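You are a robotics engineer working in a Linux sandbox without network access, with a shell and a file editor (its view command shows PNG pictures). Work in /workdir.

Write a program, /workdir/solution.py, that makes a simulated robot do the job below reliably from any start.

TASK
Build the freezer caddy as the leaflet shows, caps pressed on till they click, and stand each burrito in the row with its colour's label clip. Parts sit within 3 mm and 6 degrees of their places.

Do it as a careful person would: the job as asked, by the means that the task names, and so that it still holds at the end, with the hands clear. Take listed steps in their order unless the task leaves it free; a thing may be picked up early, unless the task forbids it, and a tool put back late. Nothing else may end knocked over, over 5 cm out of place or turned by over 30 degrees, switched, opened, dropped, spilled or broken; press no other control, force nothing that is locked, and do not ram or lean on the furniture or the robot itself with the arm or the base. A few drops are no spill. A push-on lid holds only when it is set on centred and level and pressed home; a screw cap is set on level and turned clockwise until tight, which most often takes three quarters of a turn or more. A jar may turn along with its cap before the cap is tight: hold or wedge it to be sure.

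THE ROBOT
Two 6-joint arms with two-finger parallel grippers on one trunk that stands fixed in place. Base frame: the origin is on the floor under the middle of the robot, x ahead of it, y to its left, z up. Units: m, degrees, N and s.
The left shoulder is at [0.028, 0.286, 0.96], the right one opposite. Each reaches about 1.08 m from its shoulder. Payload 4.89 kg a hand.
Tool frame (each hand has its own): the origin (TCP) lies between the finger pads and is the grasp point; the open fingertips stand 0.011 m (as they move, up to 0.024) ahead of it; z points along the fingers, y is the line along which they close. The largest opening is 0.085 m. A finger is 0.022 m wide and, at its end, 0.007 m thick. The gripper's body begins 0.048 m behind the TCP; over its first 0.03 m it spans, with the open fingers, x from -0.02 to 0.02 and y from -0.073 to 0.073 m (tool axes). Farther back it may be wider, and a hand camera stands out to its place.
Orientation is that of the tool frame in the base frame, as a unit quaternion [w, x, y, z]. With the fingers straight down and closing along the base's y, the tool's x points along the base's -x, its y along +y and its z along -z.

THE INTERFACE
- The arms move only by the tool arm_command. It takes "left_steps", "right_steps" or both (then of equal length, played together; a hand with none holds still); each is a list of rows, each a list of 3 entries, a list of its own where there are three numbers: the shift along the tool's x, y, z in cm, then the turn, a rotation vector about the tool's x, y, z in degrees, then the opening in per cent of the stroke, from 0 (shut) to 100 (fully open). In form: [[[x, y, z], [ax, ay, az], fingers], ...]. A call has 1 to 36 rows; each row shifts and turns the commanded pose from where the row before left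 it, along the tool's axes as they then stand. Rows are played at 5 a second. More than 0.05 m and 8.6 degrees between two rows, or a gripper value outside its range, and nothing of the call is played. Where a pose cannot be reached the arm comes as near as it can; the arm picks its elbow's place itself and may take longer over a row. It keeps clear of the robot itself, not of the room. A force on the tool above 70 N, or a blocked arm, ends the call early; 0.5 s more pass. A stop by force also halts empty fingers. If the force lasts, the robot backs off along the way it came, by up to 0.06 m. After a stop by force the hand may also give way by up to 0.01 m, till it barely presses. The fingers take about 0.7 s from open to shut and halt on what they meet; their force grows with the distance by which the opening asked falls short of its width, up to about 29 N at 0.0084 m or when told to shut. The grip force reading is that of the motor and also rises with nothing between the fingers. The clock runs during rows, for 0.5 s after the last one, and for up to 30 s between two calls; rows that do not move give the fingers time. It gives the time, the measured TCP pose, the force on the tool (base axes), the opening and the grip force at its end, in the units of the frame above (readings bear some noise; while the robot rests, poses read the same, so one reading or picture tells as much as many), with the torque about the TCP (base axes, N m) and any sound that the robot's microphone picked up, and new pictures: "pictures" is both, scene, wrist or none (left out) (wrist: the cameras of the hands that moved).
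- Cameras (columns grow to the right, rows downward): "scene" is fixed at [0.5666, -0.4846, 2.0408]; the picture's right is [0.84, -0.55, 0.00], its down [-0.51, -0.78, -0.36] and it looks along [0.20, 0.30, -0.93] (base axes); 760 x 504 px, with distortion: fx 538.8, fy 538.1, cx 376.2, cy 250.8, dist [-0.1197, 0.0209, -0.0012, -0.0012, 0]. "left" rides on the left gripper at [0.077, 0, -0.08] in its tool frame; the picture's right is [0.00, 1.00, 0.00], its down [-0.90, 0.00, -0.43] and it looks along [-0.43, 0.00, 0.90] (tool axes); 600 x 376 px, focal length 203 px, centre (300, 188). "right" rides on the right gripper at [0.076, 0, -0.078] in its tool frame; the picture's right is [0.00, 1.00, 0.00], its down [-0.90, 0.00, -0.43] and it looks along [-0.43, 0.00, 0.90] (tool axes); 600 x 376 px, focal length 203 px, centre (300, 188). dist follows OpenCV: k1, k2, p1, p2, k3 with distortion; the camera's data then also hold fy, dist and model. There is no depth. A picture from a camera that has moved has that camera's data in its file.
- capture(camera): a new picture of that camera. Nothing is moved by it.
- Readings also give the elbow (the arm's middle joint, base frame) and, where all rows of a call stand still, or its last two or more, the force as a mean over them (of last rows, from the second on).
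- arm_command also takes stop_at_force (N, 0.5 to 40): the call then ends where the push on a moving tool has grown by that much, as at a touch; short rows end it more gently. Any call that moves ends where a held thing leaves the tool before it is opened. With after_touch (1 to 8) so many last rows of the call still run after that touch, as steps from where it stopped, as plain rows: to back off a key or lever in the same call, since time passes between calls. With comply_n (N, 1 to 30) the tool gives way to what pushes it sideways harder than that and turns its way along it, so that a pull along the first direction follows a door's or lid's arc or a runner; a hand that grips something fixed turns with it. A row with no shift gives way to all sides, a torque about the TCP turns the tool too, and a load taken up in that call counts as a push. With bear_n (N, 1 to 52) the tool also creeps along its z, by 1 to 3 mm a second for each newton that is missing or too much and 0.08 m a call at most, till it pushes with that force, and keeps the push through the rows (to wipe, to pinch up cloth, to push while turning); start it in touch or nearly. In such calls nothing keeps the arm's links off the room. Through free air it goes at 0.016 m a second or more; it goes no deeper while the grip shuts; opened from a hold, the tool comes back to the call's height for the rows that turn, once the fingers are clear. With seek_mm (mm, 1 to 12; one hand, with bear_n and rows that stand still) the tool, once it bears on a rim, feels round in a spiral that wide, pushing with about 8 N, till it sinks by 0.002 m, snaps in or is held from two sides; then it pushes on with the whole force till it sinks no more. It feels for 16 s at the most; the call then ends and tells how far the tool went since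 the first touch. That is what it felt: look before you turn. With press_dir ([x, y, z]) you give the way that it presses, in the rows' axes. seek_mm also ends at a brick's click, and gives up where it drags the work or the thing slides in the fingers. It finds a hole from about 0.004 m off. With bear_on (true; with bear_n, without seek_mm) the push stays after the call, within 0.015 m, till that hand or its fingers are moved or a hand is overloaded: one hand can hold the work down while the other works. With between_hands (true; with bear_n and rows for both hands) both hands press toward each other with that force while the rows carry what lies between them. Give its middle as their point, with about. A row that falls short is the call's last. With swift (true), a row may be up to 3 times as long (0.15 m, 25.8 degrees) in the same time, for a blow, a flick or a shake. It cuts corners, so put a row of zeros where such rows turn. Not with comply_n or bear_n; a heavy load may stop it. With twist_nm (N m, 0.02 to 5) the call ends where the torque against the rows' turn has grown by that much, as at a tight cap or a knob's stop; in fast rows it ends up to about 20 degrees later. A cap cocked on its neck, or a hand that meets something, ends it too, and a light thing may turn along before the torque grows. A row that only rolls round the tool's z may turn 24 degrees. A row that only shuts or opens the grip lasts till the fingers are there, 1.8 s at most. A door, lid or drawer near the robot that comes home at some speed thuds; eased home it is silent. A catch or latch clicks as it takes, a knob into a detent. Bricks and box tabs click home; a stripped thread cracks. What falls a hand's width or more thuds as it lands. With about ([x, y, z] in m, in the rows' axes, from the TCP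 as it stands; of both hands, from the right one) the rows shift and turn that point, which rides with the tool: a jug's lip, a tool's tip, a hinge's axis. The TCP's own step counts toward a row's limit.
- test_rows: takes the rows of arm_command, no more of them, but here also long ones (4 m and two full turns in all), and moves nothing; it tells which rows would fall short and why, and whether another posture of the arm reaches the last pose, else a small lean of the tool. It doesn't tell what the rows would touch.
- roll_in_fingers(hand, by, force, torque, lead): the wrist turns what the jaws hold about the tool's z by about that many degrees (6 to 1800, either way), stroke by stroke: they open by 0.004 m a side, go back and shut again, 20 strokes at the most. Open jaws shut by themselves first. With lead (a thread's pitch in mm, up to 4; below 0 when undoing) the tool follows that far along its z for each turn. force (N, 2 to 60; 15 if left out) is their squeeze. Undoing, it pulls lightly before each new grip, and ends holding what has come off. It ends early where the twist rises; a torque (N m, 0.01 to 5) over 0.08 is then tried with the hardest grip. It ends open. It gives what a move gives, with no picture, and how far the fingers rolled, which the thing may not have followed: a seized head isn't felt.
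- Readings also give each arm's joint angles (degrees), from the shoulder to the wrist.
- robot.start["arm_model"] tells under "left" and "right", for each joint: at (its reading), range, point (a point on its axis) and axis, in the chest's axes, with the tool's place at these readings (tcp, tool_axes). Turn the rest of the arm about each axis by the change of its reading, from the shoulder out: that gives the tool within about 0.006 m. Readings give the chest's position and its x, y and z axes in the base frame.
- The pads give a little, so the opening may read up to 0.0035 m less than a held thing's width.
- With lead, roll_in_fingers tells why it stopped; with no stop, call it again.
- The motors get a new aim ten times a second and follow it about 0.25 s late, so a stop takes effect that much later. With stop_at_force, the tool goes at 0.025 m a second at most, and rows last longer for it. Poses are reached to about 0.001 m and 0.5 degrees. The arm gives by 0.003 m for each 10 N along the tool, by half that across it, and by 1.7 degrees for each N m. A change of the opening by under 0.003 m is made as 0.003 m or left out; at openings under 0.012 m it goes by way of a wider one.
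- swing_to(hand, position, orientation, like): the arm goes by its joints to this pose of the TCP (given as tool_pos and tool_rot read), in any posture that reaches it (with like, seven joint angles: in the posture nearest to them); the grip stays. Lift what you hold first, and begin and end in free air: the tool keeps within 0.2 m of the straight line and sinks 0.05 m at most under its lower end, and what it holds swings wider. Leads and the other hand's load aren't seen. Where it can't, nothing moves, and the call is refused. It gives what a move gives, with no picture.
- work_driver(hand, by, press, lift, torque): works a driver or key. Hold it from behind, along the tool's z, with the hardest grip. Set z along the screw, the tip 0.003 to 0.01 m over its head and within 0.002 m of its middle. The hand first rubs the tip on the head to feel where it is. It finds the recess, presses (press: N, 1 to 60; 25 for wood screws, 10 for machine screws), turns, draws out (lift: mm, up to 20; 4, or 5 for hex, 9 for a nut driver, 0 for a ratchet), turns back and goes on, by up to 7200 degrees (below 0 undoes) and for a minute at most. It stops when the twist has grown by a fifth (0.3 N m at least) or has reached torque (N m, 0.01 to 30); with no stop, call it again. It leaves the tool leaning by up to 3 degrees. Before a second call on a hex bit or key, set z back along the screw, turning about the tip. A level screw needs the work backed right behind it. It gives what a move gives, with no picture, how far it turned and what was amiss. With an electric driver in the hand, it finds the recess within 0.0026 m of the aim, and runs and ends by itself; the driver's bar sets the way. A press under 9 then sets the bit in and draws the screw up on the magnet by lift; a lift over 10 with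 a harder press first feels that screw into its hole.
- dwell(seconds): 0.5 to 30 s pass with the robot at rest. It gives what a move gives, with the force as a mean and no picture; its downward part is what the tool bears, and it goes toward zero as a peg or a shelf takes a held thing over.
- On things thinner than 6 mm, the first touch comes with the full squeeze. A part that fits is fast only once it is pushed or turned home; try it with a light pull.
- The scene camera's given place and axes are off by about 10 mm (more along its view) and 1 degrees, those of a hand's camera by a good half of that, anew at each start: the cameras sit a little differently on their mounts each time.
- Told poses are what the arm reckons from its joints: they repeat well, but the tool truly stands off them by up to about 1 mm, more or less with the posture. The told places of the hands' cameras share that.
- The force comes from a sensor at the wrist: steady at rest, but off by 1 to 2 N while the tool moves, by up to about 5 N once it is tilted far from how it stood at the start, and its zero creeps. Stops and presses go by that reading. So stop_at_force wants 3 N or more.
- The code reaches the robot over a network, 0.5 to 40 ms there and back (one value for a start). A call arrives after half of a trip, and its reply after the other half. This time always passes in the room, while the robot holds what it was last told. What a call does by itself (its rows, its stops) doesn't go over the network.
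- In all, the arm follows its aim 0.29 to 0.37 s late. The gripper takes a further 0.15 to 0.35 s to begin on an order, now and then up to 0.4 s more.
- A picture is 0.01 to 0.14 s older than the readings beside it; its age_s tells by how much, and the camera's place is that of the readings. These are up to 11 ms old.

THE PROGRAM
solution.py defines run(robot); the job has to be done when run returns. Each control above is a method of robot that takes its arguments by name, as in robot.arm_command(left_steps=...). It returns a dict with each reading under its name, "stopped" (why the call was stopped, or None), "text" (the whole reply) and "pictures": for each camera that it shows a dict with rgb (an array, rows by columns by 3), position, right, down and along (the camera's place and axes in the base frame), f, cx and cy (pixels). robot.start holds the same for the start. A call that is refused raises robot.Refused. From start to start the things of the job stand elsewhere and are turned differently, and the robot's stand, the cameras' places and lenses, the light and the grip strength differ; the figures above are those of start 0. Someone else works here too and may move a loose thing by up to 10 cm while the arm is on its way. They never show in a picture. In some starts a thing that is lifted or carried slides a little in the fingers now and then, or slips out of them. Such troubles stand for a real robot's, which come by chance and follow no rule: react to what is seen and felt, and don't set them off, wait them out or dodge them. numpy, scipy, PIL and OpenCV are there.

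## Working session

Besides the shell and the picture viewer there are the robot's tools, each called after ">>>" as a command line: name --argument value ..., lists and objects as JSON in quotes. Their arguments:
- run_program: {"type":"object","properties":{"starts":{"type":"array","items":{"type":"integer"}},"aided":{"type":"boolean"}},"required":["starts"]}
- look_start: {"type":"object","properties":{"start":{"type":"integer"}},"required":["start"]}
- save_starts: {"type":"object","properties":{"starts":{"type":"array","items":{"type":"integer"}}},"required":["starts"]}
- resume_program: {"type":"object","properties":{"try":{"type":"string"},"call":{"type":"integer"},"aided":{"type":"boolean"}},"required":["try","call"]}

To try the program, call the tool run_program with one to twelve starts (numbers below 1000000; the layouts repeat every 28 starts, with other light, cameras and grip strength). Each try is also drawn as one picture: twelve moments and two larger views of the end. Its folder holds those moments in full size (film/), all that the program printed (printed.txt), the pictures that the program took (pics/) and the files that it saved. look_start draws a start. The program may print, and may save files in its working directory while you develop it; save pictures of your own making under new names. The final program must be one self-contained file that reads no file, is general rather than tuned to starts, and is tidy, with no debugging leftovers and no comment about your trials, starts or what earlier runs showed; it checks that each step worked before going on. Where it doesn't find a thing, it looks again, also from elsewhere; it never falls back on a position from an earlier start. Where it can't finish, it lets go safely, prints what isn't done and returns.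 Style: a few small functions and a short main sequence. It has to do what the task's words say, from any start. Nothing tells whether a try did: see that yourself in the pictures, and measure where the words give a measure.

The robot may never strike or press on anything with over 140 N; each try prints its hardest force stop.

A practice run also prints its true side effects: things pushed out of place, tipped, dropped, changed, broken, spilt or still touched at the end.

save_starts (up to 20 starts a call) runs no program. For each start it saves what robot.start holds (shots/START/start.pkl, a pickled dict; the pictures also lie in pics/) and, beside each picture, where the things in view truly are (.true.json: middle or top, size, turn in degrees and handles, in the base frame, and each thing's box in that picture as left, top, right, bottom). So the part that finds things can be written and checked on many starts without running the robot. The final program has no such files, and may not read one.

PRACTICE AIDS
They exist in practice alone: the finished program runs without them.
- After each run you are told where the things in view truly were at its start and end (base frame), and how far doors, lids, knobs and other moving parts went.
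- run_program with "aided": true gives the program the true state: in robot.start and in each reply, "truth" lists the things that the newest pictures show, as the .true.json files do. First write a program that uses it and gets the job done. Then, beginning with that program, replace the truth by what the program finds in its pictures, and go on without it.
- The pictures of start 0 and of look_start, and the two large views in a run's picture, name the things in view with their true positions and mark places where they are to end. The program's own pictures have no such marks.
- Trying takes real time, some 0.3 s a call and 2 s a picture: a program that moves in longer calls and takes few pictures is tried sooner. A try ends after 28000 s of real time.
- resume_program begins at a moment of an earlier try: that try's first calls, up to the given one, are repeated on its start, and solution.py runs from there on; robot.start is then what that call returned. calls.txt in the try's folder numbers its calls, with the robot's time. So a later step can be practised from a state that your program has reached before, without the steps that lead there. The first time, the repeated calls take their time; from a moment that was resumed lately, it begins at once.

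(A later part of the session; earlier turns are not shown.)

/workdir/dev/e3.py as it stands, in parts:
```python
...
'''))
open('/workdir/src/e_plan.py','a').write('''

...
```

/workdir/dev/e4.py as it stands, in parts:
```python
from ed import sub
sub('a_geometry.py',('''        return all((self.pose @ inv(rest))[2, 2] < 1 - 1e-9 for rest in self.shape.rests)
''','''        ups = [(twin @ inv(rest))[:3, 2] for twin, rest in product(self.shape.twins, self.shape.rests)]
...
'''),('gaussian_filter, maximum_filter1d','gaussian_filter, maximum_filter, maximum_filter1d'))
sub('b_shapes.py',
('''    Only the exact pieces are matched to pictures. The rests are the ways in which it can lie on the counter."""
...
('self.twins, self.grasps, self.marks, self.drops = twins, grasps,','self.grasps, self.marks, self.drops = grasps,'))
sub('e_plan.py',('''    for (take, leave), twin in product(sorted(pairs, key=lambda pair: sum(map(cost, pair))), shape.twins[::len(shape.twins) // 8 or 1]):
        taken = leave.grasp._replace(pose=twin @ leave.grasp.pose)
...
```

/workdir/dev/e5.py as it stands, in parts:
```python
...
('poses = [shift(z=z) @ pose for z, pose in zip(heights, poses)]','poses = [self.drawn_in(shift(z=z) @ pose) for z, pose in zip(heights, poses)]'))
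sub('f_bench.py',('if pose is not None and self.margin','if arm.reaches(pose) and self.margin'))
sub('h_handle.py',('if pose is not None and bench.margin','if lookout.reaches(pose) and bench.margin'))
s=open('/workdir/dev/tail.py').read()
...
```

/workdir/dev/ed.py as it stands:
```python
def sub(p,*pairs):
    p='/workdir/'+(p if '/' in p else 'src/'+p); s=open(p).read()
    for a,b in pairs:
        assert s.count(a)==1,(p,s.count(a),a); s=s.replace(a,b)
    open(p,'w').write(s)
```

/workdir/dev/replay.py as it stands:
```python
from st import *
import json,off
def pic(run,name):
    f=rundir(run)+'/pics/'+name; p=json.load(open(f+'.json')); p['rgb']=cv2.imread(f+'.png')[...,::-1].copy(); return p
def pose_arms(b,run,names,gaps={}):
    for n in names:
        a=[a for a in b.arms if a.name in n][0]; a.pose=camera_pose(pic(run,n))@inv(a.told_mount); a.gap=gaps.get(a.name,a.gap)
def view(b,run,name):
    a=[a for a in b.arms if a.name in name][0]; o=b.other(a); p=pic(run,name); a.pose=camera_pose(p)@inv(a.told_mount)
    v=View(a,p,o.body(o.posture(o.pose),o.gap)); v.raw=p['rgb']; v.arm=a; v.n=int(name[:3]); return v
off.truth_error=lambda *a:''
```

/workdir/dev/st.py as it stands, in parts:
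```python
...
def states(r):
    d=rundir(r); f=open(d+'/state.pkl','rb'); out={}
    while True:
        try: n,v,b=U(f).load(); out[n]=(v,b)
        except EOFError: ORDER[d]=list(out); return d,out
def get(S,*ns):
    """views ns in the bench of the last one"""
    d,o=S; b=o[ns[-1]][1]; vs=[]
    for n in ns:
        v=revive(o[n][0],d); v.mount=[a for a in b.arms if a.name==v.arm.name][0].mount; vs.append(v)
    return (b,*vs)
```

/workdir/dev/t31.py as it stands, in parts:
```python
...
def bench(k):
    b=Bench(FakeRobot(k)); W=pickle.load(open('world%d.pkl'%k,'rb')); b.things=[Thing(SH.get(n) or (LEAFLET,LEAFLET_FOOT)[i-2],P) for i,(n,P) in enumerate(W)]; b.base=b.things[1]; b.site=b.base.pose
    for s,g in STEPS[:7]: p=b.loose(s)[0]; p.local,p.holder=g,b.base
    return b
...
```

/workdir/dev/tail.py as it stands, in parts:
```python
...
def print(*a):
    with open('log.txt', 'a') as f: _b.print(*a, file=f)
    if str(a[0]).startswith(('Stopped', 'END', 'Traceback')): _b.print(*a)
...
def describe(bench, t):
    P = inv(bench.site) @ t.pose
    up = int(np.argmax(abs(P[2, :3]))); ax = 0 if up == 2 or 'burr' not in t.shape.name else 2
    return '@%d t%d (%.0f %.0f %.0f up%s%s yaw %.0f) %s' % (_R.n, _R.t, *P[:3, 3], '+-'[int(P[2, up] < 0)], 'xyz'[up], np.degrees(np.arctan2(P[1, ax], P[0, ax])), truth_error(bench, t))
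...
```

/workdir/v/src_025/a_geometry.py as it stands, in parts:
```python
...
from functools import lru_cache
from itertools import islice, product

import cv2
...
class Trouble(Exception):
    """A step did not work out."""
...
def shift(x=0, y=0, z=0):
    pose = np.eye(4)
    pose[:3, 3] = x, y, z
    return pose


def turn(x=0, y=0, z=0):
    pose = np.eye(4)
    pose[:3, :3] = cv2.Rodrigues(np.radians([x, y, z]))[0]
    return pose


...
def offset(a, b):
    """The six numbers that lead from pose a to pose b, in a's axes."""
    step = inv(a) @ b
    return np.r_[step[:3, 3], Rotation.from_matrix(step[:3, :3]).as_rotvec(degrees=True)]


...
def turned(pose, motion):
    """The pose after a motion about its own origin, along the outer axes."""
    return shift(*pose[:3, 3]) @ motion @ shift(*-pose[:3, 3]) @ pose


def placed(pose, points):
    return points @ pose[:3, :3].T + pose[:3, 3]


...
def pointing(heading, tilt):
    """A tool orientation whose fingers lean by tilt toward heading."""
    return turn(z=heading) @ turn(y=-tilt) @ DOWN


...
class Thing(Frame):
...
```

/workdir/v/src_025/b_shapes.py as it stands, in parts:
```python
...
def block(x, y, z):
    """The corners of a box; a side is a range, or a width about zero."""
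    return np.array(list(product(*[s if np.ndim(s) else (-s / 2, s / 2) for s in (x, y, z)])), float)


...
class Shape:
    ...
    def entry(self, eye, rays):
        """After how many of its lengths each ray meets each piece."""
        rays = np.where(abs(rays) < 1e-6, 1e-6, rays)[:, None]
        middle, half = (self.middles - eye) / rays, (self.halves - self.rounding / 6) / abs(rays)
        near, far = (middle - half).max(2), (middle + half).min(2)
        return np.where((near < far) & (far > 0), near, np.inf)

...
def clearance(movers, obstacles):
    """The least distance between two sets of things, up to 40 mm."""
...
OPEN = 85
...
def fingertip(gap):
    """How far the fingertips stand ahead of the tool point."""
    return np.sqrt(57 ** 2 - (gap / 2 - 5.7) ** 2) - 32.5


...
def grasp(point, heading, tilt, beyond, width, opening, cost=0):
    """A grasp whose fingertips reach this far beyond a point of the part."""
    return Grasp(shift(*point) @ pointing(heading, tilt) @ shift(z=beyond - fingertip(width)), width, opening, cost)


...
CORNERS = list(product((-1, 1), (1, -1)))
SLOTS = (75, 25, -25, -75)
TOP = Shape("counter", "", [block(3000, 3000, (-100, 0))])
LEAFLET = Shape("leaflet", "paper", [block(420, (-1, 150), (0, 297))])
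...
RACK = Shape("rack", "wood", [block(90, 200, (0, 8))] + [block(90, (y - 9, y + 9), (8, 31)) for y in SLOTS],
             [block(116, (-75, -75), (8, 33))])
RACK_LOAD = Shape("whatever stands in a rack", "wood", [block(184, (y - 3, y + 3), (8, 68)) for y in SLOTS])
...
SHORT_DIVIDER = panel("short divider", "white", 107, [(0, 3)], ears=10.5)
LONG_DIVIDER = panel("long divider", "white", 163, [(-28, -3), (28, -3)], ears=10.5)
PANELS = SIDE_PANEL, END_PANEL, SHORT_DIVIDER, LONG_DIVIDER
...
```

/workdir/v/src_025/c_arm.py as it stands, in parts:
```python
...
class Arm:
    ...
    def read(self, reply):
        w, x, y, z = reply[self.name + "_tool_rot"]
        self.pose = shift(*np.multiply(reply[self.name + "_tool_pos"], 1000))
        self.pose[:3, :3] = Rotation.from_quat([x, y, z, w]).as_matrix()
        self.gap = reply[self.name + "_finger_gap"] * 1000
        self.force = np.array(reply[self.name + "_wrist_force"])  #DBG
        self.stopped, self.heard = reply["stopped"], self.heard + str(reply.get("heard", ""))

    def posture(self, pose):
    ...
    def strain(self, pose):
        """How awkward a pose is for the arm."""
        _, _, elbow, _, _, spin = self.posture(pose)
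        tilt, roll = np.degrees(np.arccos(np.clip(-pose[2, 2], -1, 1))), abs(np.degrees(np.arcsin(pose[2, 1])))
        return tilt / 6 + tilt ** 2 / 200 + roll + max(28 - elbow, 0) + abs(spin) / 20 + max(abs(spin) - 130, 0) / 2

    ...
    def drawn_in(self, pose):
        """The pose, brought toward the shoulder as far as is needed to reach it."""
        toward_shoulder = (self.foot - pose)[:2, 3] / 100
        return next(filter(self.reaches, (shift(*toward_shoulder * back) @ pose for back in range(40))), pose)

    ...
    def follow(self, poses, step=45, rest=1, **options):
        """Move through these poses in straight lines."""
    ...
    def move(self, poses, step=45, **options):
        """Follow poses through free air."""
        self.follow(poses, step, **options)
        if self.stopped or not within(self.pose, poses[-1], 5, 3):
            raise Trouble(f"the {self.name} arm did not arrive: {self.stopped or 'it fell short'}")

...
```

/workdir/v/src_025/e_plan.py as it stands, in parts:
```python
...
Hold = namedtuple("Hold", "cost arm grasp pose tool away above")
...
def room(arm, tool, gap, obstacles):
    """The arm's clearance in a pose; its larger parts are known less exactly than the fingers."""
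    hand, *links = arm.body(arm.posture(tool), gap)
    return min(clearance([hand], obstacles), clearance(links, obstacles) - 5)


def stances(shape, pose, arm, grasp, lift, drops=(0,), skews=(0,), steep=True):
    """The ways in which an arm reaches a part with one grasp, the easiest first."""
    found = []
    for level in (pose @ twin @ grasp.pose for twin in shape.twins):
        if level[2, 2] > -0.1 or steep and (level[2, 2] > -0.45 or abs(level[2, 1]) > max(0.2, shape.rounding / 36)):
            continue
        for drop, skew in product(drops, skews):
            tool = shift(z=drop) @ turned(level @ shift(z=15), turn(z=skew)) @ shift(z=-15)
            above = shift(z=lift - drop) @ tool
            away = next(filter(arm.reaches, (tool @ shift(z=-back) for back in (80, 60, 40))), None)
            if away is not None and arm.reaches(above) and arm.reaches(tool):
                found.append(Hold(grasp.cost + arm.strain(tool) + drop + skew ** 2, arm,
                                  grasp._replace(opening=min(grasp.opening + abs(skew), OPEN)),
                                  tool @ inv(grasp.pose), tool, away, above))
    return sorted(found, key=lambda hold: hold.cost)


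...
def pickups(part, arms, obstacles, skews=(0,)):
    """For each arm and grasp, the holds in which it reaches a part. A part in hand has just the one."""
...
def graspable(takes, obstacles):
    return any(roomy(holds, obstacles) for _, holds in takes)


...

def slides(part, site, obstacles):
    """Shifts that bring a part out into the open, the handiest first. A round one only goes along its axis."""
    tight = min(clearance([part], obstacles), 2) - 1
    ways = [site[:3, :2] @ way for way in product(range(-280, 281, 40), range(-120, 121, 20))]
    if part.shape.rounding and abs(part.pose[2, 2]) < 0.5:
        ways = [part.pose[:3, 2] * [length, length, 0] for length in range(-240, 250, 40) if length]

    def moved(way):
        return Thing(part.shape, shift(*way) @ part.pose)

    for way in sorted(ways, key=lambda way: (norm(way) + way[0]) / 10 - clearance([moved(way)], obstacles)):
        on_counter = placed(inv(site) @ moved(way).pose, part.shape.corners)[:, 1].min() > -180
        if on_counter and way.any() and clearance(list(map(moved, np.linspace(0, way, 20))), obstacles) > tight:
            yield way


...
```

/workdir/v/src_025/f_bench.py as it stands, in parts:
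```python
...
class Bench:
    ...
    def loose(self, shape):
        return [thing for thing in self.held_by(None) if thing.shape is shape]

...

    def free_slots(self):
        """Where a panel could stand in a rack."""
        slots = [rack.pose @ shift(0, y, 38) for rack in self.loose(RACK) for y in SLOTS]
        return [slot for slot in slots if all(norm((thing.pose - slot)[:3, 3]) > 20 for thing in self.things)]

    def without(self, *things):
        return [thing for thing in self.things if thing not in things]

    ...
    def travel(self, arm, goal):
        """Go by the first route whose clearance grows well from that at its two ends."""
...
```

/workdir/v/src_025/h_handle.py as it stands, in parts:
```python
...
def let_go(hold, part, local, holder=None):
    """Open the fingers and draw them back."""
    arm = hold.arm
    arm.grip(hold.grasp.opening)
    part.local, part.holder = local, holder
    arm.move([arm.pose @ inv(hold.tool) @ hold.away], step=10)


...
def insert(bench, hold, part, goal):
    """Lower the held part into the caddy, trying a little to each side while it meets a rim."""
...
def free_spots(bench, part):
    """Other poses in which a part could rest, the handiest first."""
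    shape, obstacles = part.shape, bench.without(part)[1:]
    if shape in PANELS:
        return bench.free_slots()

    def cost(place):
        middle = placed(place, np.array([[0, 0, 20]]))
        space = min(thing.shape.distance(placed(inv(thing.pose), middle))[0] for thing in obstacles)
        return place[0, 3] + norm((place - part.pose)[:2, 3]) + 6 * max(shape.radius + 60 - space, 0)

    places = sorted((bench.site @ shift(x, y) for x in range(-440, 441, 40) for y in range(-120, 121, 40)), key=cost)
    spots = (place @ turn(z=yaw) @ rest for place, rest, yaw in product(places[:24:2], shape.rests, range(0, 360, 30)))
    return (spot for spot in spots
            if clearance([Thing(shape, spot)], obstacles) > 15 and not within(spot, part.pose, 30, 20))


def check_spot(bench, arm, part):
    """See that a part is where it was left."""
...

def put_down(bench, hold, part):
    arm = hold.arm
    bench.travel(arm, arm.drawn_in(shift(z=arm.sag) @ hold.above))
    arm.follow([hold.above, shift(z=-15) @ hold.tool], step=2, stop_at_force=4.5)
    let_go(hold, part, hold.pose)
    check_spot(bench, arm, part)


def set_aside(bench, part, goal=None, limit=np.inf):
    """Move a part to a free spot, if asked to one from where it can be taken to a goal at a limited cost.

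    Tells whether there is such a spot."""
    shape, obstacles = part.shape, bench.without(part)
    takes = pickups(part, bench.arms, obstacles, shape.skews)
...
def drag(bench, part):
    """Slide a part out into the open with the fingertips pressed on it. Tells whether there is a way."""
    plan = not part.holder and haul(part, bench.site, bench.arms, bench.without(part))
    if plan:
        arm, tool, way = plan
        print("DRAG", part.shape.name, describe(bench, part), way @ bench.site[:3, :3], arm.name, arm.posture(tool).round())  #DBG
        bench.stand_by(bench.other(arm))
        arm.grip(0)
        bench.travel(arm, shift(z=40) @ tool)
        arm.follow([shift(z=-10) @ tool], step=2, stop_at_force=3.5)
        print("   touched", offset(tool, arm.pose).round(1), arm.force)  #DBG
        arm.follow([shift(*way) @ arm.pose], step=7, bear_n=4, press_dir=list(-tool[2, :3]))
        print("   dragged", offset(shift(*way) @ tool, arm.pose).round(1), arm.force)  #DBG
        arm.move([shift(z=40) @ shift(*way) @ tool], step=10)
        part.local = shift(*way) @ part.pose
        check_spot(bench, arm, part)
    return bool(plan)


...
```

View /workdir/v/a.png

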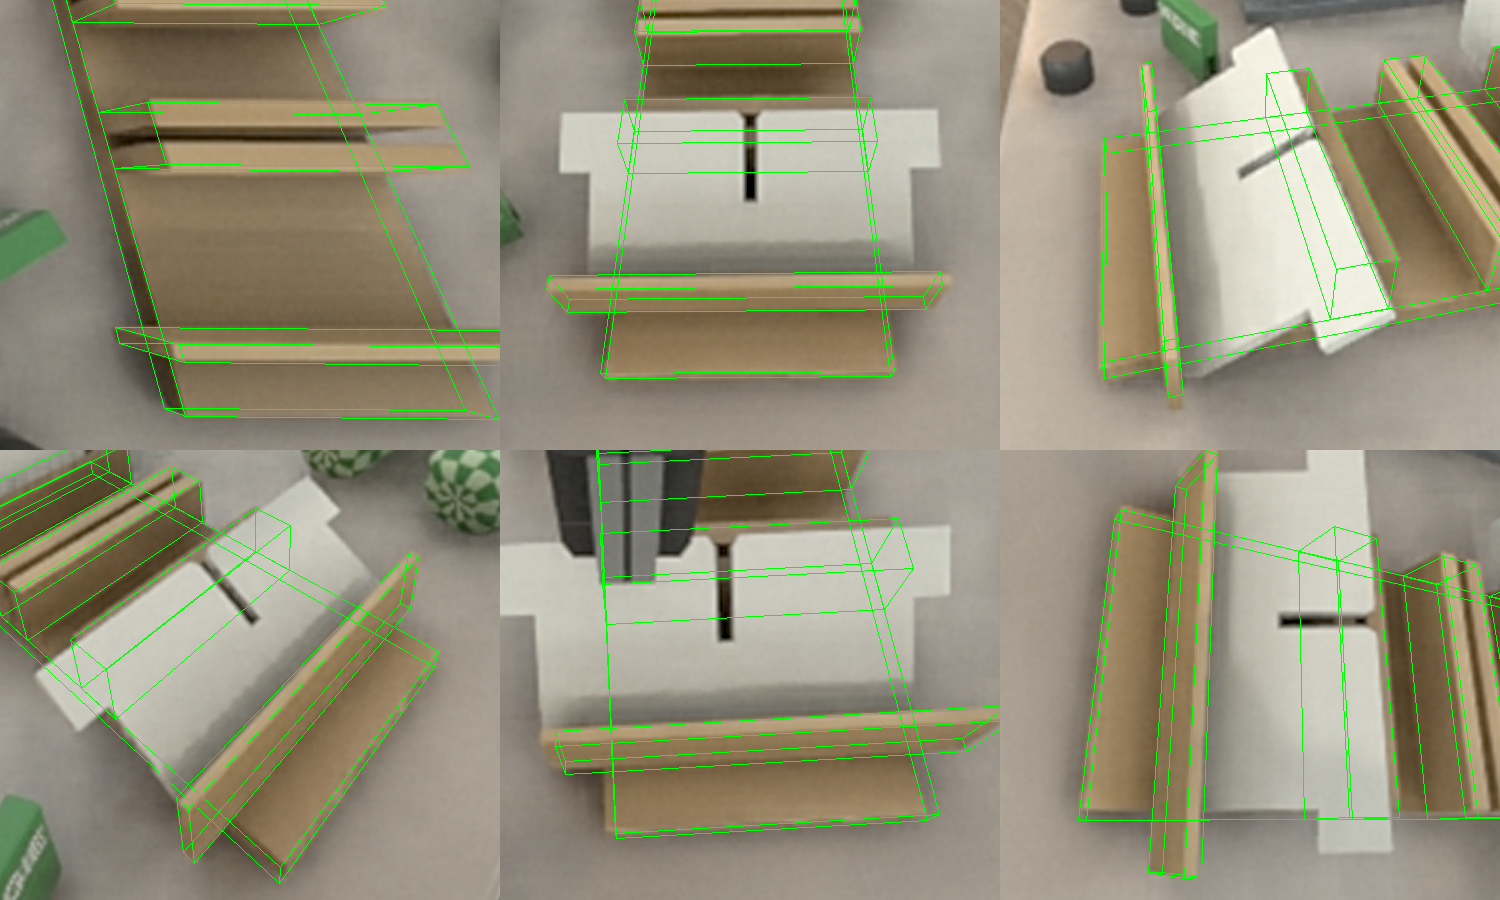

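```bash
cd /workdir && python - <<'E'
import sys; sys.path.insert(0,'dev')
from ed import sub
sub('a_geometry.py',
('from itertools import islice, product\n','from heapq import heappop, heappush\nfrom itertools import islice, product, takewhile\n'))
sub('b_shapes.py',
('''SLOTS = (75, 25, -25, -75)
''','''SLOTS = (75, 25, -25, -75)  # one rack has a mere plate in place of the last
'''),
('[block(116, (-75, -75), (8, 33))])','[block(118, (-82.5, -78.5), (8, 33))])'))
sub('f_bench.py',
('''    def free_slots(self):
        """Where a panel could stand in a rack."""
        slots = [rack.pose @ shift(0, y, 38) for rack in self.loose(RACK) for y in SLOTS]
''','''    def free_slots(self, places=SLOTS):
        """Where a panel could stand in a rack."""
        slots = [rack.pose @ shift(0, y, 38) for rack in self.loose(RACK) for y in places]
'''))
s=open('src/e_plan.py').read(); s=s[:s.index('def slides(')]
s+='''def strokes(part, pose, site):
    """Short drags of a part, each as the spot along it that is pressed and the pose after it.

    A round part only goes along its axis. A flat panel can also be swung about either end."""
    if part.shape.rounding and abs(pose[2, 2]) < 0.5:
        return [(0, shift(*pose[:2, 2] * length) @ pose) for length in (20, -20)]
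    found = [(0, shift(*site[:3, :2] @ way) @ pose) for way in product((0, 20, -20), repeat=2) if any(way)]
    if part.shape in PANELS and abs(pose[2, 1]) > 0.99:
        end = part.shape.halves[0, 0] - 15
        found += [(spot, turned(pose @ shift(-spot), turn(z=angle)) @ shift(spot))
                  for spot, angle in product((end, -end), (15, -15))]
    return found


def slides(part, site, obstacles):
    """Chains of strokes that bring a part out into the open, the shortest first."""
    tight = min(clearance([part], obstacles), 2) - 1
    queue, seen = [(0, 0, [(None, part.pose)])], set()
    while queue:
        cost, _, chain = heappop(queue)
        spot, pose = chain[-1]
        way = offset(part.pose, pose)
        cell = (*np.round(way[:3] / 14), *np.round(way[3:] / 15))
        if cell in seen:
            continue
        seen.add(cell)
        space = clearance([Thing(part.shape, pose)], obstacles)
        if spot is None or space > tight and placed(inv(site) @ pose, part.shape.corners)[:, 1].min() > -180:
            if spot is not None and space > 10:
                yield chain[1:]
            for index, (pressed, after) in enumerate(strokes(part, pose, site)):
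                effort = norm((after - pose)[:2, 3]) + 60 * (pressed != spot) + max(10 - space, 0)
                heappush(queue, (cost + effort, (len(seen), index), chain + [(pressed, after)]))


def presses(part, spot, arms, obstacles):
    """Arms, and their poses with the shut fingertips just over a spot along a part; the easiest first."""
    middle, up = np.array([spot, 0, 0]), part.pose[2, :3]
    top = shift(*placed(part.pose, middle)) @ shift(z=106 - part.shape.entry(middle + 100 * up, -up[None]).min())
    tools = [top @ pointing(heading, tilt) @ turn(z=spin) @ shift(z=-fingertip(0))
             for heading, tilt, spin in product(range(-90, 91, 15), (0, 15, 30, 45, 55), range(0, 360, 90))]
    return sorted(((arm, tool) for arm, tool in product(arms, tools) if passes(arm, tool, obstacles)),
                  key=lambda press: press[0].strain(press[1]))


def passes(arm, tool, obstacles):
    """Whether an arm with shut fingers can come down to a pose."""
    tools = tool, shift(z=40) @ tool
    return all(map(arm.reaches, tools)) and all(room(arm, tool, 0, obstacles) > 3 for tool in tools)


def haul(part, site, arms, obstacles):
    """An arm, its pose and the motions with which it can begin to drag a part to where that can be grasped."""
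    choices = lru_cache(lambda spot: presses(part, spot, arms, obstacles)[:60])
    for chain in islice(slides(part, site, obstacles[1:]), 0, 3000, 3):
        spot, end = chain[0][0], Thing(part.shape, chain[-1][1])
        if choices(spot) and graspable(pickups(end, arms, obstacles), obstacles):
            motions = [pose @ inv(part.pose) for _, pose in takewhile(lambda stroke: stroke[0] == spot, chain)]
            plans = [(arm, tool, list(takewhile(lambda motion: passes(arm, motion @ tool, obstacles), motions)))
                     for arm, tool in choices(spot)]
            plan = max(plans, key=lambda plan: len(plan[2]))
            if len(plan[2]) >= min(len(motions), 3):
                return plan
'''
open('src/e_plan.py','w').write(s)
sub('e_plan.py',
('''                found.append(Hold(grasp.cost + arm.strain(tool) + drop + skew ** 2, arm,
                                  grasp._replace(opening=min(grasp.opening + abs(skew), OPEN)),
''','''                cost = grasp.cost + max(arm.strain(tool), arm.strain(above)) + drop + skew ** 2
                found.append(Hold(cost, arm, grasp._replace(opening=min(grasp.opening + abs(skew), OPEN)),
'''))
sub('h_handle.py',
('''        return bench.free_slots()

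''','''        return bench.free_slots(SLOTS[:-1])

'''),
('''def put_down(bench, hold, part):
    arm = hold.arm
    bench.travel(arm, arm.drawn_in(shift(z=arm.sag) @ hold.above))
    arm.follow([hold.above, shift(z=-15) @ hold.tool], step=2, stop_at_force=4.5)
    let_go(hold, part, hold.pose)
    check_spot(bench, arm, part)
''','''def put_down(bench, hold, part):
    """Lower the held part till it rests and let it go. A panel is tried to each side until it enters its slot."""
    arm = hold.arm
    bench.travel(arm, arm.drawn_in(shift(z=arm.sag) @ hold.above))
    for aside in (0, 2, -2, 4, -4):
        motion = shift(*hold.pose[:3, 1] * aside)
        arm.follow([motion @ hold.above, motion @ shift(z=-15) @ hold.tool], step=2, stop_at_force=4.5)
        if part.shape not in PANELS or (arm.pose - hold.tool)[2, 3] < 17:
            let_go(hold, part, motion @ hold.pose)
            return check_spot(bench, arm, part)
        arm.move([motion @ hold.above], step=10)
    raise Trouble(f"the {part.shape.name} does not go into the rack")
'''),
('''        arm, tool, way = plan
        print("DRAG", part.shape.name, describe(bench, part), way @ bench.site[:3, :3], arm.name, arm.posture(tool).round())  #DBG
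''','''        arm, tool, motions = plan
        print("DRAG", part.shape.name, describe(bench, part), "to", describe(bench, Thing(part.shape, motions[-1] @ part.pose))[:-25], len(motions), arm.name, arm.posture(tool).round())  #DBG
'''),
('''        arm.follow([shift(*way) @ arm.pose], step=7, bear_n=4, press_dir=list(-tool[2, :3]))
        print("   dragged", offset(shift(*way) @ tool, arm.pose).round(1), arm.force)  #DBG
        arm.move([shift(z=40) @ shift(*way) @ tool], step=10)
        part.local = shift(*way) @ part.pose
''','''        arm.follow([motion @ arm.pose for motion in motions], step=7, bear_n=4, press_dir=list(-tool[2, :3]))
        print("   dragged", offset(motions[-1] @ tool, arm.pose).round(1), arm.force)  #DBG
        arm.move([shift(z=40) @ motions[-1] @ tool], step=10)
        part.local = motions[-1] @ part.pose
'''))
E
cat dev/t68.py; cat > dev/t79.py <<'E'
from replay import *
off.describe=lambda b,t:''
def desc(b,P):
    P=inv(b.site)@P; return '(%.0f %.0f %.0f yaw %.0f)'%(*P[:3,3],np.degrees(np.arctan2(P[1,0],P[0,0])))
def chain(b,p,goal,n=7):
    out=[]
    for i in range(n):
        t0=time.time(); ob=b.without(p)
        if graspable(pickups(p,b.arms,ob,p.shape.skews),ob): return True,out
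        plan=haul(p,b.site,b.arms,ob)
        if not plan: return False,out+['none %.0fs'%(time.time()-t0)]
        p.local=plan[2][-1]@p.pose; out.append('%s%d %s %.0fs'%(plan[0].name[0],len(plan[2]),desc(b,p.pose),time.time()-t0))
    return False,out
if __name__=='__main__':
    S=states('026_start103'); b,v=get(S,max(n for n in S[1] if n<=170)); p=b.loose(LONG_DIVIDER)[0]
    p.local=shift(997,-77,912)@turn(z=-80)@turn(x=-90); print(desc(b,p.pose),clearance([p],b.without(p)[1:]),chain(b,p,None))
    S=states('026_start100'); b,v=get(S,max(n for n in S[1] if n<=150)); p=b.loose(SHORT_DIVIDER)[0]
    p.local=shift(820,-293,934)@turn(z=-73)@turn(x=-62); print(desc(b,p.pose),clearance([p],b.without(p)[1:]),chain(b,p,None))
E
export OMP_NUM_THREADS=1; time python dev/t79.py
```

```text
# chain of plans for one step, offline
from rec import *
import off
class Done(Exception): pass
def put(b,h,p): p.local,p.holder=h.pose,None
def ins(*a): raise Done
off.take=lambda *a:None; off.put_down=put; off.insert=ins; off.truth_error=lambda *a:''
for arg in sys.argv[1:]:
    r,n,name=arg.split(':'); sh=getattr(off,name)
    S=states(r); m=max(k for k in S[1] if k<=int(n)); b=S[1][m][1]; R.truth=[]; t0=time.time()
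    for a in b.arms: a.sag=0
    def still(*a): raise Done
    b.stand_by=still; print('==',arg)
    try:
        for i in range(4): off.advance(b,sh,[g for s,g in STEPS if s is sh and not b.filled(g)][0])
    except Done: pass
    except Trouble as t: print(t)
    print(round(time.time()-t0),'s',flush=True)
(204 91 2 yaw -7) 1.2214683847578431 (False, ['r4 (284 111 2 yaw -7) 7s', 'r2 (324 151 2 yaw -7) 16s', 'r2 (328 117 2 yaw 23) 4s', 'r1 (348 117 2 yaw 23) 2s', 'r2 (328 157 2 yaw 23) 12s', 'r1 (328 137 2 yaw 23) 3s', 'r1 (348 137 2 yaw 23) 3s'])
(215 -86 24 yaw -1) -6.567449264264241 (True, ['r15 (515 -86 24 yaw -1) 2s'])
real	0m49.742s
user	0m49.566s
sys	0m0.116s
```

```bash
cd /workdir && cat > dev/t80.py <<'E'
from t79 import *
S=states('026_start103'); b,v=get(S,max(n for n in S[1] if n<=170)); p=b.loose(LONG_DIVIDER)[0]; ob=b.without(p)
for t in b.things[2:]:
    if not t.holder: print(t.shape.name,desc(b,t.pose),end='; ')
print()
for name,ob in (('all',ob),('fixed',[t for t in ob if not isinstance(t.shape,Part) or t.holder])):
  rows={}
  t0=time.time(); n=0
  for yaw in (0,30,60,90,120,150):
    for y in range(200,-161,-30):
        s=''
        for x in range(130,540,25):
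            t=Thing(p.shape,b.site@shift(x,y,2)@turn(z=yaw)@turn(x=90))
            if clearance([t],ob[1:])<2: s+='.'; continue
            n+=1; s+='G' if graspable(pickups(t,b.arms,ob),ob) else '-'
        rows[y]=rows.get(y,'')+s+' | '
  print(name,(time.time()-t0)/n)
  for y in rows: print('%4d'%y,rows[y])
E
export OMP_NUM_THREADS=1; time python dev/t80.py
```

```text
leaflet (0 171 0 yaw -0); rack (-215 -55 0 yaw 1); rack (234 -50 0 yaw 0); long divider (234 25 38 yaw 1); red burrito (-385 -57 21 yaw -89); red burrito (-366 -134 21 yaw 82); red burrito (-394 36 21 yaw -76); green burrito (420 79 21 yaw -74); green burrito (404 -48 21 yaw -89); green burrito (417 -122 21 yaw 87); red clip (136 -169 17 yaw 78); green clip (72 -176 17 yaw 68); cap (-9 -118 8 yaw -75); cap (108 -122 8 yaw 85); cap (-87 -161 8 yaw -92); cap (4 -173 8 yaw -21); 
all 0.08108112832595563
 200 .......---------- | .......---------- | ......----------- | .....------------ | ......----------- | .......---------- | 
 170 .......---------- | ......---------.. | .....------.....- | .....----......-- | ......----....--- | .......----.----- | 
 140 .......---------- | ....--------..... | ........--....... | ......GG-......-G | ......-.......--- | .......-......--- | 
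 110 -------.......... | ...-.....-....... | .........-......- | ........G......GG | .......-.......-- | ................- | 
  80 ................. | ................- | ...............GG | ........G......GG | .......G........G | ................. | 
  50 ................. | ..............--- | ...............GG | .-.............GG | ........G.......G | ................. | 
  20 ..........------- | ................G | ................G | .-.............GG | ................. | ................. | 
 -10 ................. | ................G | ................G | .-.............GG | ...............GG | ...............-- | 
 -40 ................. | ................. | ...............GG | .-.............GG | ...............GG | ................G | 
 -70 ................. | ................. | ................. | ...............GG | ...............GG | ................. | 
-100 ................. | ................. | ................G | ...............GG | ................G | ................G | 
-130 ................. | ................. | ...............GG | ...............GG | ................G | ................. | 
-160 ................. | ...............GG | ...............GG | ........G......GG | ................G | ................. | 
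fixed 0.07970032250950101
 200 .......---------- | .......---------- | ......----------- | .....------------ | ......----------- | .......---------- | 
 170 .......---------- | ......----------- | .....------------ | .....---GGGGGG--- | ......----------- | .......---------- | 
 140 .......---------- | ....------------- | ........---GGGGGG | ......GGGGGGGGGGG | ......-GGGG------ | .......---------- | 
 110 ----------------- | ...-.....-------- | .........-GGGGGGG | ........GGGGGGGGG | .......GGGGGGG--- | .......---------- | 
  80 ..........------- | ..........---GGGG | .........GGGGGGGG | ........GGGGGGGGG | .......GGGGGGGGGG | .......---------- | 
  50 ..........------- | ..........GGGGGGG | .........GGGGGGGG | .-......GGGGGGGGG | ........GGGGGGGGG | .........G------- | 
  20 ..........------- | ..........GGGGGGG | .........GGGGGGGG | .-......GGGGGGGGG | .........GGGGGGGG | ..........GG----- | 
 -10 ..........------- | ..........GGGGGGG | .........GGGGGGGG | .-......GGGGGGGGG | .........GGGGGGGG | ..........GGGGG-- | 
 -40 ..........GGGGGGG | ..........GGGGGGG | .........GGGGGGGG | .-......GGGGGGGGG | .........GGGGGGGG | ..........GGGGGGG | 
 -70 ..........GGGGGGG | ..........GGGGGGG | .........GGGGGGGG | .-......GGGGGGGGG | .........GGGGGGGG | ..........GGGGGGG | 
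-100 ..........GGGGGGG | ..........GGGGGGG | .........GGGGGGGG | .G......GGGGGGGGG | .........GGGGGGGG | ..........GGGGGGG | 
-130 ..........GGGGGGG | ..........GGGGGGG | ........GGGGGGGGG | .G......GGGGGGGGG | .........GGGGGGGG | ..........GGGGGGG | 
-160 ..........GGGGGGG | ........GGGGGGGGG | ........GGGGGGGGG | .G......GGGGGGGGG | .G.......GGGGGGGG | G.........GGGGGGG | 
real	1m14.525s
user	1m14.418s
sys	0m0.076s
```

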